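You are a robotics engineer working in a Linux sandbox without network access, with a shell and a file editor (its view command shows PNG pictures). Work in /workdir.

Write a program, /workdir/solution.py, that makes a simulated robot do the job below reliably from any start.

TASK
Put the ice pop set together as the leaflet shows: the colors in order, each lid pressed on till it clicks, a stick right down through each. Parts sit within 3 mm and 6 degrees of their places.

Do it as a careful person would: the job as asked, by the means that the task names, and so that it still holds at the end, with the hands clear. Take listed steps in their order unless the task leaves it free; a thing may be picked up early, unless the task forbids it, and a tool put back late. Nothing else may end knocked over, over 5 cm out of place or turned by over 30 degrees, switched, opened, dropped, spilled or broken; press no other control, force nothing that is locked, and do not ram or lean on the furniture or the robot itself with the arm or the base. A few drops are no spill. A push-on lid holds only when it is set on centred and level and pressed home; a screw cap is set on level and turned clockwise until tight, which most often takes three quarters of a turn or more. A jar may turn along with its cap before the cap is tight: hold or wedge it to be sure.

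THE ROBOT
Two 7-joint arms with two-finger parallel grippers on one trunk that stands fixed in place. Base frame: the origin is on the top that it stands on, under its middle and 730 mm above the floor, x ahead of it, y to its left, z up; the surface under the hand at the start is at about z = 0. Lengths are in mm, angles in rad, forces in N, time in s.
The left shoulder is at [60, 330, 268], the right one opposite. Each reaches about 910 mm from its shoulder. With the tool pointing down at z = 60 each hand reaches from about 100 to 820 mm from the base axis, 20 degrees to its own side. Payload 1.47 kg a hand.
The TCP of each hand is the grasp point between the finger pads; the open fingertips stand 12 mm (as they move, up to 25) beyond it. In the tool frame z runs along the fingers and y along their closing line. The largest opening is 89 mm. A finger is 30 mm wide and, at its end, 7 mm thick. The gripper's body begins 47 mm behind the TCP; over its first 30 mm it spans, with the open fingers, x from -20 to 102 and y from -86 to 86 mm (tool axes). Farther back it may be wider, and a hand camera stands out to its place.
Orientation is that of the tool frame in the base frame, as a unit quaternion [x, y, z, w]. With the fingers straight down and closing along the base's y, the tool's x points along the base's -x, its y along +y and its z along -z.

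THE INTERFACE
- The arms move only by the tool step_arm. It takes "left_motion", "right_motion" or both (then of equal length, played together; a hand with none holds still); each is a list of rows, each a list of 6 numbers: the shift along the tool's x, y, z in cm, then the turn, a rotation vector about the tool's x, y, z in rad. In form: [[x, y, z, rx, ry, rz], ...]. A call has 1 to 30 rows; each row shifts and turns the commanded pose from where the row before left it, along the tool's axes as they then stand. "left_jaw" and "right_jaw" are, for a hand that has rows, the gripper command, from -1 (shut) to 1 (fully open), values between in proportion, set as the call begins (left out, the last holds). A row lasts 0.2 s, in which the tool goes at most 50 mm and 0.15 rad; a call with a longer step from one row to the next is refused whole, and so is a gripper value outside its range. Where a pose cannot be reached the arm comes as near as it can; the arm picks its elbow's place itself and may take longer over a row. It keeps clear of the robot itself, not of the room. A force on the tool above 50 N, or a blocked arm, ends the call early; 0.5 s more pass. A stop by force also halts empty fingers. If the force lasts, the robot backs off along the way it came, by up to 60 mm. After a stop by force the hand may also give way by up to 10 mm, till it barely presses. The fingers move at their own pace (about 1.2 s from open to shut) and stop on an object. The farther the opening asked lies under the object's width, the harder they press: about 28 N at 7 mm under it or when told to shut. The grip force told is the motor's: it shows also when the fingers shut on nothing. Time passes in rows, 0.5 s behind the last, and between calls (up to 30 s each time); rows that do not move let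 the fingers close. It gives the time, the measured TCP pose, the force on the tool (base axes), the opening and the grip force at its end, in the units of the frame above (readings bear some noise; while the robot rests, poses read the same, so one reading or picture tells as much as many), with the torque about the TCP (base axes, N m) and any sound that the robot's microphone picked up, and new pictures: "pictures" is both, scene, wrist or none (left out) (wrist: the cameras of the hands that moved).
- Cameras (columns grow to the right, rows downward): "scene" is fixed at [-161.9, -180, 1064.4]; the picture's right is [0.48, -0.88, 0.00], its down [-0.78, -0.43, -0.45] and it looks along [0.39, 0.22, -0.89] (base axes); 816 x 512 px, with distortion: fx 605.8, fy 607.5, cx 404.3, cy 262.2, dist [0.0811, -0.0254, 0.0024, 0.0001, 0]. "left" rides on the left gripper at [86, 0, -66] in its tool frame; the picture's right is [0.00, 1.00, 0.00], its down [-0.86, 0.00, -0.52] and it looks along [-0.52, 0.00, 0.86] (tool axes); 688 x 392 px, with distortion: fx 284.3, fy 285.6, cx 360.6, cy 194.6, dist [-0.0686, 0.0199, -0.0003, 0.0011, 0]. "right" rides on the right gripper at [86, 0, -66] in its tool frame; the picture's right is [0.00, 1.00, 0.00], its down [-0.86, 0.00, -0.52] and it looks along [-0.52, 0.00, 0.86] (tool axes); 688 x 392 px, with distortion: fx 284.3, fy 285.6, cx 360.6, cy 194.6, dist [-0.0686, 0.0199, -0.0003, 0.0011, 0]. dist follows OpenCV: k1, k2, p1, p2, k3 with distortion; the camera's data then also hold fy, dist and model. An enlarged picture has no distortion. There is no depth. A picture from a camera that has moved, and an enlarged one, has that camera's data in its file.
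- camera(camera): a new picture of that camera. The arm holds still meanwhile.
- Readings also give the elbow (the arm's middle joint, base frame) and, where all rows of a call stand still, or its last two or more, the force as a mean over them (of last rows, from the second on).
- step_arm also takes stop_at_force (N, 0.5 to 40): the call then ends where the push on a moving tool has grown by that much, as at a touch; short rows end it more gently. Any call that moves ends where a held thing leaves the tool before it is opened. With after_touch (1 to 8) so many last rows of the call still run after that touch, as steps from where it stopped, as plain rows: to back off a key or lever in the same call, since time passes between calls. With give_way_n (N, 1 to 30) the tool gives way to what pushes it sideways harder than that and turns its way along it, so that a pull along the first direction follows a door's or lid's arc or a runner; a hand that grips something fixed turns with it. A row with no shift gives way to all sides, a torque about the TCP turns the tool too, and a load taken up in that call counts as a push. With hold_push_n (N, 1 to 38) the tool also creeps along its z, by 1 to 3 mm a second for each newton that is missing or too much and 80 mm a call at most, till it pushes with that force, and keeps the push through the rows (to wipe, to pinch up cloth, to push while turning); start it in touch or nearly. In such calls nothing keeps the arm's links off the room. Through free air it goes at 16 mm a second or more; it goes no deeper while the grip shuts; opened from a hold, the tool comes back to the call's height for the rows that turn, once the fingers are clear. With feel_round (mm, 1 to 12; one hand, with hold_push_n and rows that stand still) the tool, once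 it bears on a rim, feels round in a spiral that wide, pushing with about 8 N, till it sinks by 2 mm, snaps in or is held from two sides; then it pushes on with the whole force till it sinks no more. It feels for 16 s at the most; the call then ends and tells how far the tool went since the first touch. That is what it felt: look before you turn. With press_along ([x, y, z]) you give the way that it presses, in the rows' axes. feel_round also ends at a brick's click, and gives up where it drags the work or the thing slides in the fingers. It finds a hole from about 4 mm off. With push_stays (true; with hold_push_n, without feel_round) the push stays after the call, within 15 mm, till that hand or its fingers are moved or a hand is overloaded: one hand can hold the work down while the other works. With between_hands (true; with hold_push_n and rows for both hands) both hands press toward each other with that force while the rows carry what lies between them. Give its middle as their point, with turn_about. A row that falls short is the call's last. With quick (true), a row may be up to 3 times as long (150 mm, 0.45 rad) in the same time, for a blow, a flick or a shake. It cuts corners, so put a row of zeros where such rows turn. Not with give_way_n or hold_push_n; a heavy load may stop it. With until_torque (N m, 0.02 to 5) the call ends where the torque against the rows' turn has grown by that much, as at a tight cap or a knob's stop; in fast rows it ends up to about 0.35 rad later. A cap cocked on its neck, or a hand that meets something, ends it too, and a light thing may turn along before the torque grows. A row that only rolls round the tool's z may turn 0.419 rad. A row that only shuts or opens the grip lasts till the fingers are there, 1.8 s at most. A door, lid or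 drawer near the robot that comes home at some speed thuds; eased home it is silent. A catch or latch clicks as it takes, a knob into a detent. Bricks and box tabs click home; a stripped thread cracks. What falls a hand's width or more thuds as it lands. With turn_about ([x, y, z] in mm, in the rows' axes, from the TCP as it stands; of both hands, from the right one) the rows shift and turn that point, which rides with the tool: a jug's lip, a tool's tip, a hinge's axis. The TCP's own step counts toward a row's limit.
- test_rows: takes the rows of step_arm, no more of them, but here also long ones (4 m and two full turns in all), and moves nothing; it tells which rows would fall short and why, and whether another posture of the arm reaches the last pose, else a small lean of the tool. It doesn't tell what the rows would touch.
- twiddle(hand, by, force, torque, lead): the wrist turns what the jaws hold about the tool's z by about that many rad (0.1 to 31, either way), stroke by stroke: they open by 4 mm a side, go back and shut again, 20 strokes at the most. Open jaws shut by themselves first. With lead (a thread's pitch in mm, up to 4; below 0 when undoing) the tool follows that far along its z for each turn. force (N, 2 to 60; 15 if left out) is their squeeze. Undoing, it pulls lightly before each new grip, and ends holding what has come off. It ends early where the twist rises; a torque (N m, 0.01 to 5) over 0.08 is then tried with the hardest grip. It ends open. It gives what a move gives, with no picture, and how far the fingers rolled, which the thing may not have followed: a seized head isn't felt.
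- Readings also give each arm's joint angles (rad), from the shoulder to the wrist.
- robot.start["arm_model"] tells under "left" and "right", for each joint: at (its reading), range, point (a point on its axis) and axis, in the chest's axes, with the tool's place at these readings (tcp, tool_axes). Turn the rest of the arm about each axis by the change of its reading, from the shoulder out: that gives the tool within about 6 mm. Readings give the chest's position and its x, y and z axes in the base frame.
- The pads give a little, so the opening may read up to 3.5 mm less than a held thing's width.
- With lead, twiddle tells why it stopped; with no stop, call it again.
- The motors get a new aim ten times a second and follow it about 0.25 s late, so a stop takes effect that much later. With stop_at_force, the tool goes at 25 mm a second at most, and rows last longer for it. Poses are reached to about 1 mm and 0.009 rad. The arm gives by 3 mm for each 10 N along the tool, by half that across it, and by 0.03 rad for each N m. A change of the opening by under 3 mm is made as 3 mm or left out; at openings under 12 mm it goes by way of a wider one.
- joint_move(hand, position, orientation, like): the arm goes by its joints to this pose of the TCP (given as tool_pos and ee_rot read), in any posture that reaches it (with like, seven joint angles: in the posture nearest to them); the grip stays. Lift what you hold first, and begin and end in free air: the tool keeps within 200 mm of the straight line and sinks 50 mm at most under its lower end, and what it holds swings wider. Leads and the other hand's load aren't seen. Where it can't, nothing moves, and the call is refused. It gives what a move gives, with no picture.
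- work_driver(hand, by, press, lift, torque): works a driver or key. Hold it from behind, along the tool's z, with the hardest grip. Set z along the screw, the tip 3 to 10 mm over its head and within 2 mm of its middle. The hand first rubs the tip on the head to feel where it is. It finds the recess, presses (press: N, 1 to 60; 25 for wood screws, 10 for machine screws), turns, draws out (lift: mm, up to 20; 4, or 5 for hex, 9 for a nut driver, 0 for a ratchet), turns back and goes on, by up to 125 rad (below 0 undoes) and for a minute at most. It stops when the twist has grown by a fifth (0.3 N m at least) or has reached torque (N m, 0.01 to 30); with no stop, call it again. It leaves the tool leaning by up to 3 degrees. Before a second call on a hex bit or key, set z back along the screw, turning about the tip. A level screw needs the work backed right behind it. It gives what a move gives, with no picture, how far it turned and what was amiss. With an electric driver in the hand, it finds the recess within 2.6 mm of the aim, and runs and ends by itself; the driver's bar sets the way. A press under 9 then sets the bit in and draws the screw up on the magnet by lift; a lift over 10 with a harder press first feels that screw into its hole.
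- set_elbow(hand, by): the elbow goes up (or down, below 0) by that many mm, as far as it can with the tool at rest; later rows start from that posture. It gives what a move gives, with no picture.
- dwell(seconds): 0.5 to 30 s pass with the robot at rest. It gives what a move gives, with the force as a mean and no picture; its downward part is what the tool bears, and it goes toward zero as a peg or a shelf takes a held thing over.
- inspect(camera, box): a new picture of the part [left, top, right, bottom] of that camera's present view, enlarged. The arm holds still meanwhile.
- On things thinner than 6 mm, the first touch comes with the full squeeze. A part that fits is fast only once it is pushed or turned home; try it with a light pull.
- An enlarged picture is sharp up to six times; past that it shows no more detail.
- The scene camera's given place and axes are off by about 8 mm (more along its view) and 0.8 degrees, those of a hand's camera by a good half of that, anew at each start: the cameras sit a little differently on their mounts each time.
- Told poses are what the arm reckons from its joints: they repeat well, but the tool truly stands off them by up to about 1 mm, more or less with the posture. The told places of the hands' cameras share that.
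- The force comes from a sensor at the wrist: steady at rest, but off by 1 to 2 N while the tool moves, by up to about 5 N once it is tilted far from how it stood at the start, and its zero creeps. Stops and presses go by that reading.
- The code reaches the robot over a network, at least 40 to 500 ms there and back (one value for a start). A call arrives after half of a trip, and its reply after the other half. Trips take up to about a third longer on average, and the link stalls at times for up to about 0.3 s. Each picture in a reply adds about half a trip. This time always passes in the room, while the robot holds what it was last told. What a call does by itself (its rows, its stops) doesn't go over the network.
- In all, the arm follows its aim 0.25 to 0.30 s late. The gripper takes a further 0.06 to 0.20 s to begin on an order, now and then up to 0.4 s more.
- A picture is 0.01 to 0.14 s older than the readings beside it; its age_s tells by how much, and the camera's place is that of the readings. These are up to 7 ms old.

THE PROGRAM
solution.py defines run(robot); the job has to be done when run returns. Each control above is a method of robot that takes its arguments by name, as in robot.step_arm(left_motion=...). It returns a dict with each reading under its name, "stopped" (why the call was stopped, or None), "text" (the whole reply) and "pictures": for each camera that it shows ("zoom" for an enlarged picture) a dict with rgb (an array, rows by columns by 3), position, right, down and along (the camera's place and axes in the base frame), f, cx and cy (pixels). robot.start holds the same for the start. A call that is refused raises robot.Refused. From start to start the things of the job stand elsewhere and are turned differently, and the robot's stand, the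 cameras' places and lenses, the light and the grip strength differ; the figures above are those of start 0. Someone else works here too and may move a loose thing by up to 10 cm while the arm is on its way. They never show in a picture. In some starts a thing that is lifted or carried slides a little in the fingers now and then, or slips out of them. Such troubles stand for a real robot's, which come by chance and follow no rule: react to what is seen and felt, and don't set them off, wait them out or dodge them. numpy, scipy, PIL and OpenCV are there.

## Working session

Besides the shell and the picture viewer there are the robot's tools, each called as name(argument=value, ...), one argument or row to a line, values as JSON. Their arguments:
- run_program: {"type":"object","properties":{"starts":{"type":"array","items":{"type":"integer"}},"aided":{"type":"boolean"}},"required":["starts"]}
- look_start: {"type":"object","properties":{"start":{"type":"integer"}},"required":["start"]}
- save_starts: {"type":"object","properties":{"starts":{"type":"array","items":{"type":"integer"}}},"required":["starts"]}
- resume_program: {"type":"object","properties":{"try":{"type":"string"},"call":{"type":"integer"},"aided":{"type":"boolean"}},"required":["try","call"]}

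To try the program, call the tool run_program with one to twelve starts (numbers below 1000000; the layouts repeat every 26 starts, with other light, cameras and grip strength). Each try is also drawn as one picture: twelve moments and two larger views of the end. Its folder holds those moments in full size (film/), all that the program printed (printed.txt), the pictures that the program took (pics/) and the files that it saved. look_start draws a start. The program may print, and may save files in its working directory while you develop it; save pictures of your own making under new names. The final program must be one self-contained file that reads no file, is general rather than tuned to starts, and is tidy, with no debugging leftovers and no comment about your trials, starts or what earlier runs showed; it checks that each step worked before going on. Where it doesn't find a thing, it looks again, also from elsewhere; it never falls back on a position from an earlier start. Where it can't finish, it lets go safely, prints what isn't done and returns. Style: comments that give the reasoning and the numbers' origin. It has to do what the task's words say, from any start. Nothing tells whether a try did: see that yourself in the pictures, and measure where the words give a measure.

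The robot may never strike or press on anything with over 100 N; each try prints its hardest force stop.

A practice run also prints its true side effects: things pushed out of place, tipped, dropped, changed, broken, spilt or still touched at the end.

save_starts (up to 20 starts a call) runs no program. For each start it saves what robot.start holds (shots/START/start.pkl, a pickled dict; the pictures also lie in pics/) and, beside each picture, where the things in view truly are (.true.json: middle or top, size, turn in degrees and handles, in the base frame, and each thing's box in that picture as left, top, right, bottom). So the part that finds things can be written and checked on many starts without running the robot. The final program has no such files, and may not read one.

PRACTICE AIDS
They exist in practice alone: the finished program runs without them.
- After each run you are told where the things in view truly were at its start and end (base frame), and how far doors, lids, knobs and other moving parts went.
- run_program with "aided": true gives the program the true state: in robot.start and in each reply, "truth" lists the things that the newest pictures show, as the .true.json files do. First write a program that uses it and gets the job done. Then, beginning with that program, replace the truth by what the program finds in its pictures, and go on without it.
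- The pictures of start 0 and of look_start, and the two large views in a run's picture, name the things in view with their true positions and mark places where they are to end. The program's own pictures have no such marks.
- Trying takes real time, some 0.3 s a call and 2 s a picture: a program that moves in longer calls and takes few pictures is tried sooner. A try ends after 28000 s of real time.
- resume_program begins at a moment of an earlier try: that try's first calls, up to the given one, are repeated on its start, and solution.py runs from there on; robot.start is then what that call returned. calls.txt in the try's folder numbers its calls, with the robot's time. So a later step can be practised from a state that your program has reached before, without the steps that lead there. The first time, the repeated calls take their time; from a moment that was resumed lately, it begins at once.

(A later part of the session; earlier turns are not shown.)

run_program(
  starts=[95,60,71,84],
)

```text
start 95: the program ran to its end; ended at 575 s after 295 calls; force stops 0; side effects: none; picture: runs/057_start95/film.png
truly, at the start (base frame, mm): drip tray middle [303.0, -24.0, 9.0], turned -86.0 degrees; end stand middle [147.0, 405.0, 41.0], turned -105.0 degrees; end stand middle [472.0, 229.0, 41.0], turned -130.0 degrees; rack plate middle [464.0, -19.0, 5.0], turned -85.0 degrees; red pop mold middle [344.0, 420.0, 40.0], turned -61.0 degrees; wooden stick middle [492.0, -218.0, 73.0], turned -112.0 degrees; orange pop mold middle [186.0, -18.0, 40.0], turned -51.0 degrees; wooden stick middle [478.0, -251.0, 73.0], turned -112.0 degrees; yellow pop mold middle [269.0, 192.0, 40.0], turned 109.0 degrees; wooden stick middle [465.0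, -285.0, 73.0], turned -112.0 degrees; green pop mold middle [258.0, 342.0, 40.0], turned 104.0 degrees; wooden stick middle [451.0, -318.0, 73.0], turned -112.0 degrees; purple pop mold middle [165.0, 179.0, 40.0], turned 78.0 degrees; wooden stick middle [438.0, -351.0, 73.0], turned -112.0 degrees; red mold lid middle [303.0, -309.0, 12.0], turned -86.0 degrees; yellow mold lid middle [200.0, -287.0, 12.0], turned -81.0 degrees
truly, at the end (base frame, mm): drip tray middle [303.0, -24.0, 9.0], turned -85.0 degrees; end stand middle [291.0, 114.0, 45.0], turned -86.0 degrees; end stand middle [314.0, -161.0, 45.0], turned 95.0 degrees; rack plate middle [303.0, -24.0, 77.0], turned -85.0 degrees; red pop mold middle [344.0, 420.0, 40.0], turned -61.0 degrees; wooden stick middle [492.0, -218.0, 73.0], turned -112.0 degrees; orange pop mold middle [186.0, -18.0, 40.0], turned -51.0 degrees; wooden stick middle [478.0, -251.0, 73.0], turned -112.0 degrees; yellow pop mold middle [269.0, 192.0, 40.0], turned 109.0 degrees; wooden stick middle [465.0, -285.0, 73.0], turned -112.0 degrees; green pop mold middle [258.0, 342.0, 40.0], turned 104.0 degrees; wooden stick middle [451.0, -318.0, 73.0], turned -112.0 degrees; purple pop mold middle [165.0, 179.0, 40.0], turned 78.0 degrees; wooden stick middle [438.0, -351.0, 73.0], turned -112.0 degrees; red mold lid middle [303.0, -309.0, 12.0], turned -86.0 degrees; orange mold lid middle [152.0, -446.0, 12.0], turned 144.0 degrees

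start 60: the program ran to its end; ended at 311 s after 161 calls; force stops 0; side effects: none; picture: runs/057_start60/film.png
truly, at the start (base frame, mm): drip tray middle [318.0, -136.0, 9.0], turned -90.0 degrees; end stand middle [204.0, -154.0, 41.0], turned 1.0 degrees; rack plate middle [421.0, -168.0, 5.0], turned -89.0 degrees; red pop mold middle [339.0, 191.0, 40.0], turned 159.0 degrees; wooden stick middle [505.0, -376.0, 73.0], turned -115.0 degrees; orange pop mold middle [432.0, 216.0, 40.0], turned -44.0 degrees; wooden stick middle [490.0, -409.0, 73.0], turned -115.0 degrees; yellow pop mold middle [96.0, 198.0, 40.0], turned -39.0 degrees; wooden stick middle [475.0, -441.0, 73.0], turned -115.0 degrees; green pop mold middle [507.0, 213.0, 40.0], turned 12.0 degrees; wooden stick middle [460.0, -474.0, 73.0], turned -115.0 degrees; wooden stick middle [445.0, -507.0, 73.0], turned -115.0 degrees; red mold lid middle [336.0, -353.0, 12.0], turned -82.0 degrees; orange mold lid middle [146.0, -450.0, 12.0], turned 81.0 degrees; yellow mold lid middle [258.0, -484.0, 12.0], turned 22.0 degrees; green mold lid middle [129.0, -258.0, 12.0], turned 161.0 degrees
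truly, at the end (base frame, mm): drip tray middle [318.0, -136.0, 9.0], turned -90.0 degrees; end stand middle [319.0, -274.0, 45.0], turned 90.0 degrees; end stand middle [318.0, 2.0, 45.0], turned -90.0 degrees; rack plate middle [319.0, -136.0, 77.0], turned -90.0 degrees; red pop mold middle [339.0, 191.0, 40.0], turned 159.0 degrees; wooden stick middle [505.0, -376.0, 73.0], turned -115.0 degrees; orange pop mold middle [432.0, 216.0, 40.0], turned -44.0 degrees; wooden stick middle [490.0, -409.0, 73.0], turned -115.0 degrees; yellow pop mold middle [96.0, 198.0, 40.0], turned -39.0 degrees; wooden stick middle [475.0, -441.0, 73.0], turned -115.0 degrees; green pop mold middle [507.0, 213.0, 40.0], turned 12.0 degrees; wooden stick middle [460.0, -474.0, 73.0], turned -115.0 degrees; purple pop mold middle [131.0, 43.0, 40.0], turned -137.0 degrees; wooden stick middle [445.0, -507.0, 73.0], turned -115.0 degrees; red mold lid middle [336.0, -353.0, 12.0], turned -82.0 degrees; orange mold lid middle [146.0, -450.0, 12.0], turned 81.0 degrees

start 71: the program ran to its end; ended at 429 s after 217 calls; force stops 0; side effects: none; picture: runs/057_start71/film.png
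truly, at the start (base frame, mm): drip tray middle [313.0, -119.0, 9.0], turned -92.0 degrees; end stand middle [449.0, 87.0, 41.0], turned 45.0 degrees; end stand middle [502.0, -147.0, 41.0], turned -7.0 degrees; rack plate middle [434.0, -123.0, 5.0], turned -87.0 degrees; red pop mold middle [224.0, 125.0, 40.0], turned 109.0 degrees; wooden stick middle [509.0, -329.0, 73.0], turned -88.0 degrees; orange pop mold middle [432.0, 248.0, 40.0], turned 96.0 degrees; wooden stick middle [510.0, -365.0, 73.0], turned -88.0 degrees; yellow pop mold middle [301.0, 348.0, 40.0], turned -179.0 degrees; wooden stick middle [512.0, -401.0, 73.0], turned -88.0 degrees; green pop mold middle [148.0, -102.0, 40.0], turned -12.0 degrees; wooden stick middle [513.0, -437.0, 73.0], turned -88.0 degrees; purple pop mold middle [150.0, 211.0, 40.0], turned 168.0 degrees; wooden stick middle [514.0, -473.0, 73.0], turned -88.0 degrees; red mold lid middle [410.0, -404.0, 12.0], turned -67.0 degrees; orange mold lid middle [208.0, -561.0, 12.0], turned -130.0 degrees
truly, at the end (base frame, mm): drip tray middle [313.0, -119.0, 9.0], turned -92.0 degrees; end stand middle [318.0, 19.0, 45.0], turned -92.0 degrees; end stand middle [308.0, -257.0, 45.0], turned 88.0 degrees; rack plate middle [313.0, -119.0, 77.0], turned -92.0 degrees; red pop mold middle [224.0, 125.0, 40.0], turned 109.0 degrees; wooden stick middle [509.0, -329.0, 73.0], turned -88.0 degrees; orange pop mold middle [432.0, 248.0, 40.0], turned 96.0 degrees; wooden stick middle [510.0, -365.0, 73.0], turned -88.0 degrees; yellow pop mold middle [301.0, 348.0, 40.0], turned -179.0 degrees; wooden stick middle [512.0, -401.0, 73.0], turned -88.0 degrees; green pop mold middle [148.0, -102.0, 40.0], turned -12.0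 degrees; wooden stick middle [513.0, -437.0, 73.0], turned -88.0 degrees; purple pop mold middle [150.0, 211.0, 40.0], turned 168.0 degrees; wooden stick middle [514.0, -473.0, 73.0], turned -88.0 degrees; red mold lid middle [410.0, -404.0, 12.0], turned -67.0 degrees; orange mold lid middle [208.0, -561.0, 12.0], turned -130.0 degrees

start 84: the program ran to its end; ended at 368 s after 180 calls; force stops 0; side effects: none; picture: runs/057_start84/film.png
truly, at the start (base frame, mm): drip tray middle [244.0, -138.0, 9.0], turned -50.0 degrees; end stand middle [-118.0, 86.0, 41.0], turned 8.0 degrees; end stand middle [54.0, -137.0, 41.0], turned 163.0 degrees; rack plate middle [358.0, -60.0, 5.0], turned -34.0 degrees; red pop mold middle [212.0, 104.0, 40.0], turned -100.0 degrees; wooden stick middle [506.0, -227.0, 73.0], turned -28.0 degrees; orange pop mold middle [223.0, -337.0, 40.0], turned 158.0 degrees; wooden stick middle [538.0, -245.0, 73.0], turned -28.0 degrees; yellow pop mold middle [89.0, 74.0, 40.0], turned 80.0 degrees; wooden stick middle [570.0, -262.0, 73.0], turned -28.0 degrees; green pop mold middle [128.0, -240.0, 40.0], turned -59.0 degrees; wooden stick middle [601.0, -279.0, 73.0], turned -28.0 degrees; purple pop mold middle [92.0, 196.0, 40.0], turned 8.0 degrees; wooden stick middle [633.0, -296.0, 73.0], turned -28.0 degrees; red mold lid middle [469.0, -372.0, 12.0], turned -43.0 degrees; orange mold lid middle [317.0, -541.0, 12.0], turned 121.0 degrees
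truly, at the end (base frame, mm): drip tray middle [243.0, -139.0, 9.0], turned -50.0 degrees; end stand middle [155.0, -33.0, 45.0], turned 130.0 degrees; end stand middle [331.0, -246.0, 45.0], turned -50.0 degrees; rack plate middle [243.0, -139.0, 77.0], turned -50.0 degrees; red pop mold middle [212.0, 104.0, 40.0], turned -100.0 degrees; wooden stick middle [506.0, -227.0, 73.0], turned -28.0 degrees; orange pop mold middle [223.0, -337.0, 40.0], turned 158.0 degrees; wooden stick middle [538.0, -245.0, 73.0], turned -28.0 degrees; yellow pop mold middle [89.0, 74.0, 40.0], turned 80.0 degrees; wooden stick middle [570.0, -262.0, 73.0], turned -28.0 degrees; green pop mold middle [128.0, -240.0, 40.0], turned -59.0 degrees; wooden stick middle [601.0, -279.0, 73.0], turned -28.0 degrees; purple pop mold middle [92.0, 196.0, 40.0], turned 8.0 degrees; wooden stick middle [633.0, -296.0, 73.0], turned -28.0 degrees; red mold lid middle [469.0, -372.0, 12.0], turned -43.0 degrees; orange mold lid middle [317.0, -541.0, 12.0], turned 121.0 degrees
```

```bash
cd /workdir && sed -n 900,1380p tmp/final_a.py
```

```text
ROOM_MARGIN = 14.0      # what the arm's links keep from everything, over what the fingers keep
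TRAVEL_MARGIN = 28.0    # on long moves, which the robot does not follow exactly

# The stand between the arms: the camera mast's bracket, its foot and its leaning pole.
MAST = [Thing("robot", Shape([box((-130, 74), (-29, 29), (55, 97)), lathe((50, 0), (50, 60))]),
              pose=np.eye(4)),
        capsule((5, 0, 95), (-270, 0, 950), 28)]
# An arm's foot, column and shoulder, and the plugs at its back.
COLUMN = Shape([lathe((64, 0), (64, 14)), lathe((50, 14), (50, 200)), lathe((85, 200), (85, 325)),
                box((-100, -40), (-32, 32), (10, 60))])
# The robot keeps a hand out of this much of its own column, as test_rows tells, and about 30 mm
# from the other arm.
GUARD = Shape([lathe((70, 0), (70, 112), centre=(14, 0)), lathe((66, 112), (66, 330), centre=(6, 0)),
               COLUMN.pieces[-1]])
ARM_MARGIN = 30.0
KEEP_OUT = Shape(GUARD.pieces + [lathe((85 + ARM_MARGIN, 185), (85 + ARM_MARGIN, 345))])


def hand_balls(gap):
    """(x, y, z, radius) of balls that fill the hand, in the tool frame. All but the fingers
    are made larger than they are by part of the room's margin."""
    tip, half = fingertip_reach(gap), gap / 2
    balls = []
    for side in (-1, 1):
        balls += [(x, side * (half + 3.5), tip - back, 3.5)
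                  for x in (-11.5, -4, 4, 11.5) for back in (3.5, 11, 19, 28)]
        balls += [(x, side * (half + 6), tip - back, 7) for x in (-6, 6) for back in (22, 34)]
        balls += [(0, side * (half + 6), tip - 48, 16), (0, side * (half + 16), tip - 64, 20),
                  (0, side * max(half + 16, 45), -66, 26), (0, side * 34, -88, 36)]
    balls += [(0, 0, -70, 26), (-18, 0, -108, 44), (0, 0, -150, 50), (0, 0, -195, 52),
              (86, 0, -67, 24), (72, 0, -98, 22), (50, 0, -128, 24)]
    return np.array(balls, float)


def load_balls(shape, grip):
    """Balls that fill a held part, in the tool frame."""
    balls = []
    for piece in shape.pieces:
        half = piece.size[:3] + piece.size[3] * np.array([1, 1, 0])
        radius = max(half.min(), 8.0) if piece.size[3] == 0 else piece.size[3]
        spans = np.maximum(half - radius, 0)
        axes = [np.linspace(-span, span, 1 + int(np.ceil(2 * span / max(1.5 * radius, 15))))
                for span in spans]
        balls += [(*carry(grip, piece.middle + offset), radius) for offset in itertools.product(*axes)]
    return np.array(balls)


class Kinematics:
    """One arm's joints, for many postures at once."""

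    # Balls that fill the arm, as the scene camera shows it: each lies that share of the way between
    # two points of the skeleton, that far out along the elbow's axis, and has that radius.
    BALLS = ((0, 1, 0.4, 0, 80), (0, 1, 0.7, 0, 55), (2, 3, 0, 0, 50), (2, 3, 0, 70, 50), (2, 3, 0.5, 80, 42),
             (2, 3, 1, 70, 48), (2, 3, 1, 0, 55), (3, 4, 0.33, 0, 60), (3, 4, 0.67, 0, 65), (4, 5, 0, 0, 62),
             (4, 5, 1, 0, 55))

    def __init__(self, start, hand):
        model = start["arm_model"][hand]
        chest = frame(start["chest position"])
        chest[:3, :3] = np.array(start["chest axes"]).T
        self.zero = np.array(model["at"])
        self.low, self.high = np.array(model["range"]).T + [[JOINT_MARGIN], [-JOINT_MARGIN]]
        self.points = carry(chest, model["point"])
        self.axes = unit(np.array(model["axis"]) @ chest[:3, :3].T)
        tool = frame(model["tcp"])
        tool[:3, :3] = Rotation.from_matrix(np.array(model["tool_axes"]).T).as_matrix()
        self.tool = chest @ tool
        self.shoulder = self.points[0]
        foot = frame(self.shoulder - 268 * UP)
        self.column, self.guard, self.keep_out = (Thing("robot", shape, pose=foot)
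                                                  for shape in (COLUMN, GUARD, KEEP_OUT))

    def forward(self, joints):
        """The tool's poses, and the joints' points and axes, for rows of joint angles."""
        joints = np.atleast_2d(joints)
        turn, shift = np.tile(np.eye(3), (len(joints), 1, 1)), np.zeros((len(joints), 3))
        points, axes = [], []
        for point, axis, angle in zip(self.points, self.axes, (joints - self.zero).T):
            points.append(turn @ point + shift)
            axes.append(turn @ axis)
            cross = np.cross(np.eye(3), axis)
            turn = turn @ (np.eye(3) + np.sin(angle)[:, None, None] * cross
                           + (1 - np.cos(angle))[:, None, None] * (cross @ cross))
            shift = points[-1] - turn @ point
        poses = np.tile(np.eye(4), (len(joints), 1, 1))
        poses[:, :3, :3], poses[:, :3, 3] = turn, shift
        return poses @ self.tool, np.stack(points, 1), np.stack(axes, 1)

    def solve(self, targets):
        """Joint angles for tool poses, elbow up and in the arm's own upright plane, and whether
        each is reached within the joints' ranges."""
        targets = np.array(targets).reshape(-1, 4, 4)
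        wrists = targets[:, :3, 3] - 247 * targets[:, :3, 2] - self.shoulder
        joints = np.tile([0, 0.1, 0, 1.8, 0, 1.2, 0], (len(targets), 1))
        joints[:, 0] = np.arctan2(wrists[:, 1], wrists[:, 0]) * np.sign(self.axes[0, 2])
        poses, _, axes = self.forward(joints)
        roll = poses[:, :3, :3].transpose(0, 2, 1) @ targets[:, :3, :3]
        joints[:, 6] = (np.arctan2(roll[:, 1, 0] - roll[:, 0, 1], roll[:, 0, 0] + roll[:, 1, 1])
                        * np.sign((axes[:, 6] * poses[:, :3, 2]).sum(1)))
        free = [0, 1, 3, 4, 5, 6]
        busy = np.arange(len(targets))
        for _ in range(25):
            poses, points, axes = self.forward(joints[busy])
            error = np.c_[(targets[busy, :3, 3] - poses[:, :3, 3]) / 300,
                          np.cross(poses[:, :3, :3], targets[busy, :3, :3], axis=1).sum(2) / 2]
            slope = np.concatenate([np.cross(axes, poses[:, None, :3, 3] - points) / 300, axes], 2)[:, free]
            step = np.linalg.solve(slope @ slope.transpose(0, 2, 1) + 1e-3 * np.eye(6),
                                   slope @ error[..., None])[..., 0]
            joints[np.ix_(busy, free)] += step / np.maximum(abs(step).max(1, keepdims=True) / 0.4, 1)
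            busy = busy[abs(error).max(1) > 5e-4]
            if not len(busy):
                break
        joints[:, [0, 6]] = wrapped(joints[:, [0, 6]], 2 * np.pi)
        reached = ((joints > self.low) & (joints < self.high)).all(1)
        reached &= joints[:, 3] > 0.55      # the elbow is not stretched out
        reached[busy] = False
        return joints, reached

    def skeleton(self, joints):
        """Tool poses, the line from the shoulder over the elbow to the flange, and the direction
        in which the elbow's housing stands out."""
        poses, points, axes = self.forward(joints)
        away = unit(((points[:, 4] - points[:, 3]) * axes[:, 4]).sum(1, keepdims=True) * axes[:, 4])
        line = np.stack([points[:, 1], points[:, 2], points[:, 3], points[:, 4] - 250 * away,
                         points[:, 4], poses[:, :3, 3] - 235 * poses[:, :3, 2]], 1)
        return poses, line, -np.sign(self.axes[0, 2]) * axes[:, 3]

    def links(self, joints, keep_out=False):
        """The arm as things, or the space that the other arm has to leave to it. The last three
        are its wrist and hand."""
        (pose,), (line,), (out,) = self.skeleton(joints)
        body, camera, tcp = carry(pose, [(0, 0, -60), (86, 0, -67), (0, 0, 0)])
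        links = [(line[0], line[1], 80), (line[2] + 35 * out, line[3] + 35 * out, 85), (line[3], line[4], 65),
                 (line[4], line[5], 62), (line[5], body, 75), (camera, tcp, 35)]
        return ([self.keep_out if keep_out else self.column]
                + [capsule(start, end, radius + keep_out * ARM_MARGIN / 2) for start, end, radius in links])


class Room:
    """What one arm has to keep clear of, with the hand open by gap and these balls as its load.
    The hand also keeps above the level floor."""

    def __init__(self, kinematics, things, walls, gap, load=(), floor=0.0):
        self.kinematics, self.walls, self.floor = kinematics, walls, floor
        self.solids = Solids(things)
        self.column, self.guard = Solids([kinematics.column]), Solids([kinematics.guard])
        self.balls = np.vstack([hand_balls(gap), np.reshape(load, (-1, 4))])
        self.loaded = np.arange(len(self.balls)) >= len(hand_balls(gap))

    def clearance(self, joints, grasping=False):
        """The least distance in each posture. Grasping fingers may come close to what is below them."""
        kin = self.kinematics
        poses, line, out = kin.skeleton(joints)
        hand = self.balls[:, :3] @ poses[:, :3, :3].transpose(0, 2, 1) + poses[:, None, :3, 3]
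        arm = np.stack([line[:, a] + share * (line[:, b] - line[:, a]) + aside * out
                        for a, b, share, aside, _ in kin.BALLS], 1)
        centres = np.concatenate([arm, hand], 1)
        radii = np.r_[[ball[4] + ROOM_MARGIN for ball in kin.BALLS], self.balls[:, 3]]
        gaps, tips = np.empty(centres.shape[:2]), grasping & (radii < 10)
        raised = centres + 3 * tips[:, None] * UP
        for group in (radii > 30, radii <= 30):
            gaps[:, group] = self.solids.distance(raised[:, group], radii[group].max() + 40)
        gaps -= radii
        for normal, place in self.walls:
            gaps = np.minimum(gaps, place - ROOM_MARGIN - centres @ normal - radii)
        height = centres[..., 2] - radii
        height[:, len(kin.BALLS):] -= self.floor
        gaps = np.minimum(gaps, np.where(tips & (height > 0.5), np.inf, height))
        upper = line[:, 1:2] - line[:, :1]
        share = np.clip(((hand - line[:, :1]) * upper).sum(2) / (upper ** 2).sum(2), 0, 1)
        column = np.where(self.loaded, self.column.distance(hand, 100), self.guard.distance(hand, 100))
        own = np.minimum(np.linalg.norm(hand - line[:, :1] - share[..., None] * upper, axis=2) - 60, column)
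        return np.minimum(np.minimum(gaps.min(1), (own - self.balls[:, 3]).min(1)), 40.0)

    def way(self, start, goal, margin, attempt):
        """Postures to pass on the way from start to goal, each reached from the last by turning
        the joints evenly; None if there is no such way. It is the shortest way through a net
        of postures above and around the two, whose links are tested as they are needed."""
        kin = self.kinematics
        ends = self.clearance([start, goal])
        targets = []
        for pose in kin.forward([start, goal])[0]:
            outward = unit((pose[:3, 3] - kin.shoulder) * (1, 1, 0))
            targets += [shifted(pose, rise * UP + out * outward)
                        for rise in (0, 60, 130, 220) for out in (0, -70, 70) if rise or out]
        near, reached = kin.solve(targets)
        nodes = [start, goal, *near[reached]]
        # Between them the fingers point down, 220 to 400 mm out from the shoulder and 300 to 540 up.
        # Later attempts add postures drawn by lot, which also lead round the two ends.
        swings = np.linspace(start[0] + start[2], goal[0], 5)
        folds = ((-0.65, 2.3), (-0.25, 2.1), (-0.4, 1.85), (-0.55, 1.6))
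        net = [(swing, *fold, roll) for swing, fold, roll in
               itertools.product(swings, folds, np.linspace(start[6], goal[6], 3))]
        lot = np.random.default_rng(attempt)
        net += list(lot.uniform((swings.min() - 0.6, -0.8, 1.4, min(start[6], goal[6]) - 0.5),
                                (swings.max() + 0.6, 0.1, 2.9, max(start[6], goal[6]) + 0.5),
                                (150 * bool(attempt), 4)))
        nodes += [np.clip((swing, lift, 0, bend, 0, np.pi - lift - bend, roll), kin.low, kin.high)
                  for swing, lift, bend, roll in net]
        nodes = np.array(nodes)
        # Counting long links dearer than their length keeps the tests on those likely to be free.
        lengths = np.linalg.norm((nodes[:, None] - nodes) * (1, 1, 0.7, 0.8, 0.4, 0.4, 0.25), axis=2)
        lengths = lengths ** (1.7 if attempt else 1) + 0.25
        if attempt > 1:
            lengths[0, 1] = np.inf
        tight = 2 + np.flatnonzero(self.clearance(nodes[2:]) < min(margin, ends.min()))
        lengths[tight] = lengths[:, tight] = np.inf
        tested = set()
        for _ in range(700 if attempt else 150):
            costs, before = dijkstra(np.where(np.isfinite(lengths), lengths, 0), indices=0,
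                                     return_predecessors=True)
            if not np.isfinite(costs[1]):
                return None
            chain = [1]
            while chain[0]:
                chain.insert(0, before[chain[0]])
            for a, b in zip(chain, chain[1:]):
                if (a, b) not in tested:
                    share = np.linspace(0, 1, 6 + int(abs(nodes[b] - nodes[a]).max() / 0.06))
                    postures = nodes[a] + share[:, None] * (nodes[b] - nodes[a])
                    # Near its two ends the way may be as tight as they are.
                    places = kin.forward(np.vstack([start, goal, postures]))[0][:, :3, 3]
                    away = np.linalg.norm(places[2:, None] - places[:2], axis=2)
                    need = np.minimum((ends - 3 + 0.1 * away).min(1), margin)
                    if (self.clearance(postures) < need).any():
                        lengths[a, b] = np.inf
                        break
                    tested.add((a, b))
            else:
                return list(nodes[chain[1:]])
        return None


# ---------------------------------------------------------------------------------------------
# The robot in its room: moving and taking pictures
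# ---------------------------------------------------------------------------------------------

WIDEST = 88.8           # the opening at a jaw command of 1
LOOKING_GAP = 10.0      # nearly shut fingers hide the least of the picture


class Arm:
    """One arm, as the latest readings tell it."""

    def __init__(self, hand, start, readings):
        self.hand, self.readings = hand, readings
        self.kinematics = Kinematics(start, hand)
        self.mount = np.eye(4)      # the camera's true pose in its told one
        self.view = None            # its latest wide picture
        self.load = None
        self.parked = False

    @property
    def pose(self):
        pose = frame(self.readings[self.hand + "_tool_pos"])
        pose[:3, :3] = Rotation.from_quat(self.readings[self.hand + "_ee_rot"]).as_matrix()
        return pose

    @property
    def joints(self):
        return np.array(self.readings[self.hand + "_joint angles"], float)

    @property
    def gap(self):
        return self.readings[self.hand + "_finger_gap"]

    @property
    def force(self):
        return np.array(self.readings[self.hand + "_contact_force"], float)


def rows_through(poses, stride, swing=0.1):
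    """step_arm's rows along straight lines through the poses, at most stride mm and swing rad a row."""
    rows = []
    for here, there in zip(poses, poses[1:]):
        change = inverse(here) @ there
        turn = Rotation.from_matrix(change[:3, :3]).as_rotvec()
        count = int(np.ceil(max(distance(here, there) / stride, np.linalg.norm(turn) / swing, 1e-6)))
        for k in range(count):
            shift = Rotation.from_rotvec(turn * k / count).inv().apply(change[:3, 3]) / count
            rows.append([*(shift / 10).tolist(), *(turn / count).tolist()])
    return rows


class Workplace:
    """The robot, and what it knows of the things around it."""

    def __init__(self, robot):
        self.robot = robot
        self.readings = dict(robot.start)
        self.arms = [Arm(hand, robot.start, self.readings) for hand in HANDS]
        self.fixed = MAST + [arm.kinematics.column for arm in self.arms]
        self.things = []
        self.sides = []             # of the table
        self.floor = 0.0            # the hands keep above this level
        self.at_rest = True
        self.clicked = False        # whether a click has been heard since this was last cleared

    def call(self, control, **arguments):
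        try:
            self.readings.update(getattr(self.robot, control)(**arguments))
        except self.robot.Refused as refusal:
            raise Refusal(f"{control} was refused: {refusal}") from refusal
        self.at_rest = control == "dwell"
        self.clicked |= any(sound in self.readings["text"] for sound in ("snap", "click"))
        for arm in self.arms:
            part = arm.load
            if part:
                part.pose = arm.pose @ part.grip
                if arm.gap < 1.5 or "left the tool" in (self.readings["stopped"] or ""):
                    arm.load = None
                    raise Dropped(part, "slipped out of the hand")

    @property
    def walls(self):
        """A wall rises from the table's far edge, and the robot may stand at an angle to it. So
        each edge that faces within 70 degrees of straight ahead is taken for a wall."""
        return [(normal, place) for normal, place, _ in self.sides if normal[0] > 0.34]

    def other(self, arm):
        return self.arms[arm is self.arms[0]]

    def known(self, *but):
        return [thing for thing in self.things if thing.pose is not None and thing not in but]

    def links(self, arm):
        """What this arm's camera may see of the robot."""
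        other = self.other(arm)
        return MAST + arm.kinematics.links(arm.joints)[:-3] + other.kinematics.links(other.joints)

    def room(self, arm, gap, but=(), load=(), floor=None):
        """The room for a plan; the other arm will make way, all but its column."""
        fixed = MAST + [self.other(arm).kinematics.keep_out]
        return Room(arm.kinematics, self.known(arm.load, *but) + fixed, self.walls, gap, load,
                    self.floor if floor is None else floor)

    def reach(self, arm, poses):
        """Joint angles for the poses, and which are reached. A hand swings about 450 mm wide of
        its shoulder, so it cannot get past a wall that is closer than that."""
        kin = arm.kinematics
        joints, reached = kin.solve(poses)
        for normal, place in self.walls:
            if place - kin.shoulder @ normal < 450:
                facing = np.arctan2(normal[1], normal[0]) * np.sign(kin.axes[0, 2])
                reached &= (joints[:, 0] > facing) == (arm.joints[0] + arm.joints[2] > facing)
        return joints, reached

    # Moving ------------------------------------------------------------------------------------

    def glide(self, arm, *poses, stride=35.0, gap=None, pause=0, **options):
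        """Short straight moves. They count from the measured pose, so they also take up what the
        arm lags behind its aim."""
        rows = rows_through([arm.pose, *poses], stride) + [[0.0] * 6] * pause
        if gap is not None:
            options[arm.hand + "_jaw"] = float(np.clip(2 * gap / WIDEST - 1, -1, 1))
        arm.parked = False
        for first in range(0, len(rows), 30):
            self.call("step_arm", **{arm.hand + "_motion": rows[first:first + 30]}, **options)
            if self.readings["stopped"]:
                break
        self.at_rest = pause > 1
        return not self.readings["stopped"]

    def can_glide(self, arm, *poses):
        rows = rows_through([arm.pose, *poses], np.inf, np.inf)
        reply = self.robot.test_rows(**{arm.hand + "_motion": rows[:30]})
        return len(rows) <= 30 and "short: row" not in reply["text"]

    def set_jaws(self, arm, gap):
        parked = arm.parked
        self.glide(arm, gap=gap, pause=1)
        arm.parked = parked

    def travel(self, arm, pose):
        """A long move, by the joints, round everything that is known."""
        kin, other = arm.kinematics, self.other(arm)
        (goal,), (reached,) = kin.solve(pose)
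        load = load_balls(arm.load.shape, arm.load.grip) if arm.load else ()
        obstacles = self.known(arm.load) + MAST + other.kinematics.links(other.joints, True)
        room = Room(kin, obstacles, self.walls, arm.gap, load, self.floor)
        arm.parked = False
        for share, attempt in ((1, 0), (1, 1), (0.5, 0), (0.5, 2), (0.5, 3)) * reached.item():
            way = room.way(arm.joints, goal, share * TRAVEL_MARGIN, attempt)
            if not way:
                continue
            # joint_move keeps near the straight line, so wide swings go in pieces.
            stops = [like for a, b in zip([arm.joints] + way, way)
                     for like in np.linspace(a, b, 2 + int(abs(b - a)[:6].max() / 1.1))[1:]]
            if all(self.turn_joints(arm, *stop) for stop in zip([*kin.forward(stops)[0][:-1], pose], stops)):
                return
        raise Blocked(f"the {arm.hand} arm finds no way to {np.round(pose[:3, 3])}")

    def turn_joints(self, arm, pose, like):
        """Tells whether it got there. Close to the robot itself joint_move refuses; rows may
        still take the same way."""
        try:
            self.call("joint_move", hand=arm.hand, position=pose[:3, 3].tolist(), like=like.tolist(),
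                      orientation=Rotation.from_matrix(pose[:3, :3]).as_quat().tolist())
        except Refusal:
            postures = np.linspace(arm.joints, like, 3 + int(abs(like - arm.joints).max() / 0.15))
            poses = [*arm.kinematics.forward(postures[1:-1])[0], pose]
            if not self.can_glide(arm, *poses):
                return False
            self.glide(arm, *poses, stride=25.0, pause=2)
        if self.readings["stopped"]:
            raise Blocked(f"the {arm.hand} arm was stopped: {self.readings['stopped']}")
        return distance(arm.pose, pose) < 10 and abs(arm.joints - like).max() < 0.7

    def park(self, arm, postures=None):
        """Swings the arm away from the work, and clear of these postures of the other arm."""
        kin, other = arm.kinematics, self.other(arm)
        postures = [other.joints] if postures is None else postures

        def spare(things):
            return Room(other.kinematics, things, [], WIDEST / 2).clearance(postures, True).min()

        if arm.parked and spare(kin.links(arm.joints, True)) > spare([kin.keep_out]) - 5:
            return
        side = np.sign(kin.shoulder[1])
        poses, joints = self.stations(arm, [
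            tool_down(carry(frame(kin.shoulder * (1, 1, 0), bearing), (radius, 0, z)), bearing + 180)
            for bearing in side * np.arange(-140, 161, 20)
            for radius, z in ((220, 540), (300, 400), (370, 400), (440, 400), (320, 560))])
        if len(poses):
            places = poses[:, :3, 3]
            # Far from the work and the other arm, but not stretched out over the table's edge.
            costs = (-np.minimum(np.linalg.norm(places[:, :2] - (300, -150 * side), axis=1), 750) / 30
                     + np.linalg.norm(places[:, :2] - kin.shoulder[:2], axis=1) / 50
                     + abs(joints - arm.joints)[:, :4].sum(1)
                     - [spare(kin.links(each, True)) for each in joints])
            for k in costs.argsort()[:3]:
                try:
                    self.travel(arm, poses[k])
                except Blocked:
                    continue
                arm.parked = True
                return
        raise Blocked(f"there is no place to park the {arm.hand} arm")

    def go(self, arm, pose, postures=None):
        """Travels there once the other arm has made way for that, or for these postures."""
        self.park(self.other(arm), arm.kinematics.solve(pose)[0] if postures is None else postures)
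        self.travel(arm, pose)

    # Looking -----------------------------------------------------------------------------------

    def settle(self):
        """A picture is older than its camera's told place, so the arm has to be still."""
        if not self.at_rest:
            self.call("dwell", seconds=0.5)

    def look(self, arm):
        self.settle()
        picture = self.robot.camera(camera=arm.hand)["pictures"][arm.hand]
        arm.view = View(picture, arm.mount, arm.gap, robot=self.links(arm), arm=arm)
        return arm.view

    def zoom(self, arm, points, margin):
        """An enlarged picture of these points and margin mm around them; None if out of view."""
        self.settle()
        wide = arm.view.from_tool(arm.pose)
        wide.remount(arm.mount)
        pixels = wide.project(points)
        border = margin * wide.scale_at(points.mean(0)) + 5
        size = np.array([wide.width, wide.height])
        low, high = np.clip([pixels.min(0) - border, pixels.max(0) + border], 0, size - 1)
        if (high - low < 12).any():
            return None
        # The enlarged picture has the wide one's shape; more than six times shows nothing new.
        half = size * np.clip(((high - low) / size).max(), 1 / 6, 1) / 2
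        middle = np.clip((low + high) / 2, half, size - half)
        window = [int(v) for v in (*np.ceil(middle - half), *np.floor(middle + half))]
        picture = self.robot.inspect(camera=arm.hand, box=window)["pictures"]["zoom"]
        return View(picture, arm.mount, arm.gap, arm.view.gray, self.links(arm), arm)

    def stations(self, arm, poses):
        """Those of the poses that the empty hand can go to with room to spare, and their joints."""
        joints, reached = self.reach(arm, poses)
        if reached.any():
            reached[reached] = self.room(arm, arm.gap).clearance(joints[reached]) > TRAVEL_MARGIN
        return np.array(poses)[reached], joints[reached]
```

```bash
cd /workdir && sed -n 1380,1800p tmp/final_a.py
```

```text
        return np.array(poses)[reached], joints[reached]


# ---------------------------------------------------------------------------------------------
# Finding the set
# ---------------------------------------------------------------------------------------------

HEADROOM = 330.0        # a hand this high clears the leaflet, the tallest thing on the table
RACK_TOP = 160.0        # of the sticks in the finished set
FOUND = 0.32            # support: a thing in plain view has 0.5 or more, a lit patch about 0.2
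SURE = 0.72             # support and share of the edge together; a look-alike gets up to 0.67


class Survey(Workplace):
    """Knows the parts of the set and finds them on the table."""

    def __init__(self, robot):
        super().__init__(robot)
        self.board = Thing("leaflet", BOARD, "paper")
        self.tray = Thing("tray", TRAY, "teal")
        self.block = Thing("stick block", BLOCK, "brown")
        self.plate = Thing("rack plate", PLATE, "white")
        self.stands = [Thing("stand", STAND, "white") for _ in range(2)]
        self.molds = [Thing(colour + " mold", MOLD, colour) for colour in COLOURS]
        self.lids = [Thing(colour + " lid", LID, colour) for colour in COLOURS]
        self.sticks = [Thing("stick", STICK, "wood") for _ in COLOURS]
        for k, stick in enumerate(self.sticks):
            stick.base, stick.offset = self.block, frame((STICK_PITCH * (k - 2), 0, BLOCK_HOLE_FLOOR))
        # Large things come first: once found, they no longer confuse the search for the others.
        self.things = [self.board, self.tray, self.block, *self.sticks, self.plate, *self.molds,
                       *self.lids, *self.stands]
        self.cells = grid(range(-240, 900, 60), range(-780, 781, 60), [20])     # where things may be

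    def find_everything(self):
        views = []
        for arm in self.arms:
            picture = self.robot.start["pictures"][arm.hand]
            arm.view = View(picture, arm.mount, arm.gap, robot=self.links(arm), arm=arm)
            views.append(arm.view)
        for arm in self.arms:
            self.glide(arm, shifted(arm.pose, max(HEADROOM + 30 - arm.pose[2, 3], 0) * UP), gap=LOOKING_GAP,
                       pause=5)
            views.append(self.look(arm))
        self.sides = find_table(views)
        self.floor = HEADROOM - 50      # until the leaflet is found, it might be anywhere
        interest = np.ones(len(self.cells))
        for arm in self.arms:
            views += self.look_further(interest, [arm], 4)
            self.sides = find_table(views) or self.sides
        views = views[2:]
        self.identify(views, self.things)
        self.search(views, interest, [self.board, self.tray, self.plate])
        self.floor = STICK_LENGTH + 10
        for arm in self.arms[::-1]:
            self.calibrate(arm)
        # The same pictures show more once the cameras' true places are known.
        for view in views:
            view.remount(view.arm.mount)
        for thing in self.things:
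            thing.pose = None
        self.search(views, interest, self.things)
        self.floor = 0.0

    def look_further(self, interest, arms, count=1):
        """Takes those pictures from above that show the most of the table's cells of interest,
        and lowers the interest in what they show."""
        shoulders = np.array([arm.kinematics.shoulder for arm in self.arms])
        wanted = np.linalg.norm(self.cells[:, None, :2] - shoulders[:, :2], axis=2).min(1) < 780
        wanted &= self.overhang(self.cells) == 0
        fixed = Solids(self.fixed + [self.board] * (self.board.pose is not None))
        options, shows = [], []
        for arm in arms:
            foot = arm.kinematics.shoulder * (1, 1, 0)
            bearings = np.sign(foot[1]) * np.arange(-120, 91, 15)
            poses = [tool_down(carry(frame(foot, bearing), (radius, 0, HEADROOM + 45)), bearing + turn, 31)
                     for bearing in bearings for radius in (260, 400, 540) for turn in (90, 180, 270)]
            for pose, joints in zip(*self.stations(arm, poses)):
                if pose[1, 3] * np.sign(foot[1]) > -120:      # the far side is the other arm's
                    view = arm.view.from_tool(pose)
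                    shown = unit(self.cells - view.eye)[:, 2] ** 4 * wanted
                    shown[shown < 0.1] = 0
                    shown[shown > 0] *= view.sees(self.cells[shown > 0], fixed, 50)
                    options.append((arm, pose, joints))
                    shows.append(shown)
        chosen = []
        while options and len(chosen) < count:
            chosen.append((np.array(shows) @ interest).argmax())
            interest *= 1 - 0.8 * shows[chosen[-1]]
            shows[chosen[-1]] = 0 * interest
        views = []
        for arm, pose, _ in sorted((options[k] for k in chosen),
                                   key=lambda option: abs(option[2][0] - 2.5)):
            try:
                self.go(arm, pose)
            except Blocked:
                continue
            if arm.gap > LOOKING_GAP + 5:
                self.set_jaws(arm, LOOKING_GAP)
            views.append(self.look(arm))
        return views

    def search(self, views, interest, things):
        """Looks for those of the things that have no pose, in more pictures if need be."""
        for attempt in range(7):
            # A thing in the shade never shows clearly, so less is asked once more has been seen.
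            for place in self.identify(views, things, SURE - 0.06 * attempt):
                interest += 0.3 * self.around(place)
            missing = [thing.name for thing in things if thing.pose is None]
            if not missing:
                return
            if attempt < 6:
                views += self.look_further(interest, [arm for arm in self.arms if not arm.load], 2)
        raise Trouble("not found: " + ", ".join(missing))

    def find_again(self, thing):
        """Looks for a thing that has been moved or dropped, first near where it was. One that
        stood in the tray or the block may have gone along with that."""
        interest = 0.02 + self.around(thing.middle)
        floor, self.floor = self.floor, RACK_TOP + 10
        try:
            views = self.look_further(interest, [arm for arm in self.arms if not arm.load], 3)
            for sought in filter(None, (thing.base, thing)):
                if sought is not thing and self.confirm(views, sought):
                    continue
                group = [sought] + [rider for rider in self.things if rider.base is sought]
                before = [member.pose for member in group]
                for member, pose in zip(group, before):
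                    member.pose, member.former, member.offset = None, pose, inverse(before[0]) @ pose
                try:
                    self.search(views, interest, [sought])
                    if sought.shape in FALLEN:
                        self.look_closely(sought)
                finally:
                    # What stands where it stood, in the tray or the block, keeps its finer measure.
                    moved = sought.pose is not None and (
                        (sought is thing and not thing.base) or distance(sought.pose, before[0]) > 6
                        or lean_of(sought.pose) > 10)
                    for member, pose in zip(group, before) if not moved else ():
                        member.pose = pose
                if moved:
                    sought.base, sought.seated = None, False
                    return
        finally:
            self.floor = floor

    def confirm(self, views, thing):
        """Whether the views show the thing where it is thought to be."""
        pose, share = fit(views, thing, Solids(self.known(thing)), (3, 3, 0, 0, 0, 1))
        return share > 0.35 and distance(pose, thing.pose) < 6

    def look_closely(self, part):
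        """Enlarged pictures from several sides tell better how a fallen part lies."""
        for arm in sorted(self.arms, key=lambda arm: np.linalg.norm(arm.kinematics.shoulder - part.middle)):
            if not arm.load and (views := self.circle(arm, part)):
                part.former, part.pose = part.pose, None
                self.identify(views, [part])
                part.pose = part.former if part.pose is None else part.pose
                return

    def in_tray(self, part):
        """Whether the part has fallen into the tray or against it."""
        return lean_of(part.pose) > 10 and Solids([self.tray]).distance(part.middle) < 30

    def around(self, place):
        """A weight for each cell, which falls off beyond the 100 mm that things get moved by."""
        return np.exp(-(np.linalg.norm((self.cells - place)[:, :2], axis=1) / 130) ** 2)

    def overhang(self, points, margin=0.0):
        """How far the points are beyond the table's edges, less that margin; 0 over the table."""
        beyond = np.maximum(np.linalg.norm(points[..., :2], axis=-1) - 1000, 0)
        for normal, place, seen in self.sides:
            beyond = np.maximum(beyond, points @ normal - place + (margin if seen else -300))
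        return beyond

    def identify(self, views, things, sure=SURE):
        """Gives those of the things a pose that the views show well enough. Returns the places
        where they show one faintly."""
        doubtful = []
        for thing in things:
            if thing.pose is not None:
                continue
            astray = thing.former is not None and thing.shape in FALLEN
            leans = [BOARD_LEAN if thing is self.board else 0] * (thing.shape is not STICK)
            leans += FALLEN[thing.shape] if astray else []
            search = Search(views, thing, self.known(thing), self.overhang)
            guesses = [(*search.on_the_table(lean), False) for lean in leans]
            if astray:
                guesses.append((*search.anywhere(), True))
                if thing.shape is STAND:        # it also rests on its narrow side
                    guesses.append((*search.on_the_table(90, -90), False))
            lead, pose, _ = max(guesses, key=lambda guess: guess[0], default=(0, None, False))
            score, share = 0 if pose is None else search.support(pose), 0
            if score > FOUND:
                # Between silhouettes that fit alike, the edges decide.
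                close = [guess for guess in guesses if guess[1] is not None and guess[0] > lead - 0.12]
                if thing.shape in (STAND, MOLD):
                    close += [(*search.end_for_end(pose, propped), propped)
                              for _, pose, propped in close if 45 < lean_of(pose) < 135]
                fits = [(overlap, *self.refine(views, thing, pose, not propped))
                        for overlap, pose, propped in close]
                _, pose, share = max(fits, key=lambda each: each[0] + 0.25 * each[2])
            if score > FOUND and score + share > sure:
                thing.pose = pose
            elif score > FOUND / 2:
                doubtful.append(thing.at(pose).middle)
            if thing in (self.tray, self.block) and thing.pose is not None:
                if thing.former is not None and thing.pose[:3, 0] @ thing.former[:3, 0] < 0:
                    thing.pose = thing.pose @ frame(yaw=180)
                for rider in self.things:
                    if rider.base is thing:
                        rider.pose = thing.pose @ rider.offset
        return doubtful

    def refine(self, views, thing, pose, resting):
        """(pose, share) from the thing's edges, for a pose from its silhouette."""
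        astray = thing.former is not None and thing.shape in FALLEN
        found, others = thing.at(pose), Solids(self.known(thing))
        about = frame(found.middle, yaw_of(pose))
        turn = 3 * (bool(thing.shape.period) or astray)
        pose, share = fit(views, found, others, (4, 4, 0, 0, 0, turn), about)
        balls = load_balls(thing.shape, pose)
        alone = (Solids(others.things + self.fixed).distance(balls[:, :3]) > balls[:, 3] + 8).all()
        if astray and not (alone and resting):
            # A silhouette hardly shows whether one side rests on the tray's rim; the edges do.
            levers = carry(inverse(about) @ found.pose, thing.shape.corners)
            turns = [min(np.degrees(5 / np.linalg.norm(np.delete(levers, k, 1), axis=1).max()), 10)
                     for k in range(3)]
            free = fit(views, found, others, (3, 3, 4, *turns), about)
            if free[1] > share + 0.12 * resting:
                pose, share = free
        lowest = thing.shape.bottom(pose)
        if astray and (alone or lowest < 0):
            pose = shifted(pose, -lowest * UP)
        return restated(thing.shape, pose), share

    def circle(self, arm, thing):
        """Enlarged pictures of a thing, with what stands in it, from up to four unlike sides;
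        none if the hand cannot get to three."""
        if arm.gap > LOOKING_GAP + 5:
            self.set_jaws(arm, LOOKING_GAP)
        group = [thing] + [rider for rider in self.things if rider.base is thing]
        corners = np.vstack([carry(member.pose, member.shape.corners) for member in group])
        poses = []
        for yaw, tilt, reach in itertools.product(range(0, 360, 20), (0, 25), (200, 260, 340)):
            camera = tool_down((0, 0, 0), yaw, tilt) @ TOOL_TO_CAMERA
            # The fingers are below the picture's middle, so the part goes above it.
            poses.append(tool_down(corners.mean(0) - carry(camera, (0, -0.2 * reach, reach)), yaw, tilt))
        poses, joints = self.stations(arm, poses)
        others = Solids(self.known(*group) + self.fixed)
        points = carry(thing.pose, grid(*(np.linspace(low, high, 3 + int((high - low) / 35))[1:-1]
                                          for low, high in zip(thing.shape.low, thing.shape.high))))
        view = arm.view.with_gap(arm.gap)
        merit = np.array([view.from_tool(pose).sees(points, others, 8).mean() for pose in poses])
        merit = (merit > 0.6) * (merit - poses[:, 2, 3] / 1000)
        turns = Rotation.from_matrix(poses[:, :3, :3]) if len(poses) else []
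        chosen, unlike = [], np.ones(len(poses))
        while len(chosen) < 4 and (merit * unlike > 0.1).any():
            chosen.append((merit * unlike).argmax())
            unlike = np.minimum(unlike, (turns * turns[int(chosen[-1])].inv()).magnitude() / np.pi)
        views = []
        for k in sorted(chosen, key=lambda k: joints[k, 6]) if len(chosen) > 2 else ():
            try:
                self.go(arm, poses[k])
            except Blocked:
                continue
            views += filter(None, [self.zoom(arm, corners, 15)])
        return views if len(views) > 2 else []

    def calibrate(self, arm):
        """Finds where the camera truly sits, from pictures of one part from unlike sides. The
        plate's long crisp edges serve best; the tray does where the plate is hard to get at."""
        for thing in (self.plate, self.tray, self.plate, self.tray):
            if views := self.circle(arm, thing):
                pose, share, mount = fit(views, thing, Solids(self.known(thing) + self.fixed),
                                         (10, 10, 0.7, 0.1, 0.1, 2), mount=arm.mount)
                if share > 0.6:
                    arm.mount, thing.pose = mount, pose
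                    return
        raise Trouble(f"the {arm.hand} camera could not be calibrated")


# ---------------------------------------------------------------------------------------------
# Planning: which hand takes a part, and how
# ---------------------------------------------------------------------------------------------

CRUISE = 100.0          # fingertips and loads travel this high, above the loose parts (82 at most)
LID_TIPS_BACK = 40.0    # a lid let go on its edge at this lean settles upright; by its shape, up to 64


class Grip:
    """A way to hold a part that has that lean (and spin about its own z): where it is that wide, at
    that point of it. The fingers' lowest corner comes depth mm below the point. A tilted hand reaches
    nearer or farther, but has less of its pads on the part. With shy, the point lies that share of
    the way over to their foremost corner, which keeps them back from a column that the part stands
    against. A fallen part is taken with the hand tilted one way and set upright with it tilted the
    other, so half its lean is the best tilt. A tight grip only lifts it out of a tight place."""

    def __init__(self, width, point, depth, tilt, yaw=0.0, lean=0.0, spin=0.0, cost=0.0, shy=0.0,
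                 slant=0.0, tight=False):
        self.width, self.tilt, self.lean, self.tight = width, tilt, lean, tight
        self.opening = min(width + (8 if tight else 16), WIDEST)
        # These grips serve under the robot's shoulder, so their way up has to slant.
        self.slant = 0.7 if shy or (abs(tilt) > 40 and not lean) else slant
        self.cost = cost + abs(abs(tilt) - (0 if tight else lean / 2)) / 2 + 40 * self.slant + 10 * shy
        sin, cos = np.sin(np.radians(tilt)), np.cos(np.radians(tilt))
        # The point lies on the pads, as far from their ends as from one of their sides.
        inset = depth / (cos + abs(sin))
        across = np.sign(sin) * (15 - inset) * (1 - 2 * shy)
        self.pinch = np.array([-across, 0, fingertip_reach(width) - inset])     # in the tool frame
        rest = frame(pitch=lean) @ frame(yaw=spin)
        self.tool = (inverse(rest) @ tool_down(carry(rest, np.r_[0, 0, point][-3:]), yaw, tilt)
                     @ frame(-self.pinch))

    def fits(self, gap):
        """The opening reads up to 3.5 mm under a held thing's width."""
        return max(self.width - 4.5, 2) < gap < self.width + 2


def way_up(tool, slant):
    """A hand's way for each mm of height, along its pads. On a slant a tilted hand also draws back."""
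    ahead, across = tool[:3, 2] * (1, 1, 0), tool[:3, 1]
    way = UP - slant * ahead / max(np.linalg.norm(ahead), 0.3)
    if abs(across[2]) > 0.1:
        way -= (way @ across) * across
    return way / max(way[2], 0.3)


def grips(width, point, depth, tilts=(0, 15, -15, 23, -23, 30, -30, 45, 60), **how):
    return [Grip(width, point, depth, tilt, **how) for tilt in tilts]


# With its camera upward a hand can tilt by 65 degrees over the table, with it downward by 35.
GRIPS = {
    STAND: (grips(12, 54, 12, yaw=90) + grips(56, 57, 12, cost=6)
            + grips(12, (0, 20, 54), 9, (30, 45, 60), yaw=90, shy=1)
            + grips(12, (0, 20, 54), 9, (-30, -45), yaw=-90, shy=1)
            + grips(56, 57, 8, (30, -30, 45, -45, 60), shy=1)
            + grips(56, 50, 5.5, (0, 30, 45, 60), lean=FALLEN[STAND][0])
            + grips(56, 30, 5.5, (0, 30, 45, 60), yaw=180, lean=FALLEN[STAND][0], cost=15)
            + grips(12, (0, -14, 50), 12, (0, 45, 60), lean=90, spin=-90)),      # on its narrow side
    PLATE: (grips(56, 5, 3.5, [0])
            + grips(56, 7.5, 3, (0, 20, -20), cost=8)               # when it lies askew on something
            + grips(56, (45, 0, 7.5), 3, (0, 20, -20), cost=30)
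            # With one edge against something: by the wall between the other and the middle hole.
            + grips(9.8, (0, 23.1, 5), 3.5, [0], cost=35) + grips(9.8, (0, -23.1, 5), 3.5, [0], cost=35)),
    MOLD: (grips(37, 74, 6.5)                   # by the neck, which stays above the plate
           + grips(43, 64, 8, (30, -30, 45, -45, 60), shy=1)
           + grips(43, 64, 14, (0, 22, 37, 52), lean=FALLEN[MOLD][0])
           + grips(43, 64, 14, (0, 30, 50), yaw=180, lean=FALLEN[MOLD][0], cost=15)
           + grips(30, 20, 9, (-35, -42), yaw=180, lean=180, shy=1)),
    LID: (grips(16, 18.5, 6)                    # by the chimney; the tips press on the deck
          + grips(44.3, 10, 1.6, (30, -30), shy=0.5, cost=30)
          + grips(44.3, 6, 9, (0, 65), lean=FALLEN[LID][0])
          + grips(44.3, 6, 9, (0, -35), yaw=180, lean=FALLEN[LID][0])
          + grips(44.3, 6, 7, [20], lean=180)),
    STICK: (grips(6, STICK_LENGTH - 15, 10, (0, 15, -15, 30, -30))
            + grips(6, STICK_LENGTH - 25, 2.2, (30, 45, 60), lean=90)
            + grips(6, STICK_LENGTH / 2, 2.2, (0, 30, 60), lean=90)),
}


def tight_grips(lean, *holds, yaws=(0, 180), spin=0.0):
    """Tight grips for each (width, point, depth), from both sides, also for under the rack."""
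    tilts = (0, 15, 30, 45, 60, -15, -30)
    return [Grip(*hold, tilt, yaw, lean, spin, slant=slant, tight=True)
            for hold, yaw, slant, tilt in itertools.product(holds, yaws, (0, 0.7, 1.5), tilts)]


# Anywhere along the part, or from end to end; an upright stand by one of its pegs; a stand on its
# narrow side and a plate on its edge by their faces.
TIGHT_GRIPS = {
    STAND: (tight_grips(FALLEN[STAND][0], (56, 4, 8), (56, 30, 6.5), (56, 62, 4.5))
            + tight_grips(FALLEN[STAND][0], (82, (0, -PEG_Y, 41), 6.2), (82, (0, PEG_Y, 41), 6.2),
                          yaws=(90, 270))
            + tight_grips(0, (7, (0, PEG_Y, 76), 6), yaws=range(0, 360, 45))
            + tight_grips(90, (12, (0, -20, 42), 8), spin=-90)),
    PLATE: (tight_grips(0, (56, 7.5, 3), (56, (45, 0, 7.5), 3))
            + tight_grips(90, (10, (0, -22, 5), 6), (10, (45, -22, 5), 6), (10, (-45, -22, 5), 6),
                          yaws=(90, 270), spin=-90)),
    MOLD: (tight_grips(FALLEN[MOLD][0], (27.5, 6, 7), (32, 35, 7), (43, 70, 7))
           + tight_grips(FALLEN[MOLD][0], (80, 40, 6), yaws=(90, 270))
           + tight_grips(180, (27.5, 6, 7), yaws=[0])),
    LID: (tight_grips(FALLEN[LID][0], (44.3, 6, 5)) + tight_grips(180, (44.3, 6, 5), yaws=[0])
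          + tight_grips(90, (LID_DECK, (-18, 0, 6), 5), yaws=(90, 270))),
    STICK: tight_grips(90, *((6, STICK_LENGTH - back, 2.2) for back in (5, 25, 45, STICK_LENGTH / 2))),
}


class Seat:
    """Where a part goes: at offset from the middle of its supports, depth mm after it enters.
    A seat without supports is a spot on the table; there it may be let go in another pose."""

    def __init__(self, supports, offset, depth=0.0, slanted=None):
        self.supports, self.offset, self.depth, self.slanted = supports, offset, depth, slanted

    @property
    def pose(self):
        if len(self.supports) == 2:
            first, second = (support.pose[:3, 3] for support in self.supports)
            x, y, _ = second - first
            return frame((first + second) / 2, np.degrees(np.arctan2(y, x))) @ self.offset
        return self.supports[0].pose @ self.offset if self.supports else self.offset

    @property
    def release(self):
        return self.pose if self.slanted is None else self.slanted

    @property
    def rise(self):
        """From seated to the height at which the part arrives."""
        return max(CRUISE - self.pose[2, 3], self.depth + 35) if self.supports else CRUISE


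def spot_for(part, place, lean):
    """A seat on the table for a part that is let go with that lean."""
    release = place @ part.shape.lying(lean)
    return Seat([], place @ part.shape.lying(0), slanted=release) if lean < 45 else Seat([], release)


# Which hand takes the part with which grip from which pose, and how the tool stands at both ends.
Plan = collections.namedtuple("Plan", "cost arm grip start pick place seat", defaults=(None, None))
```

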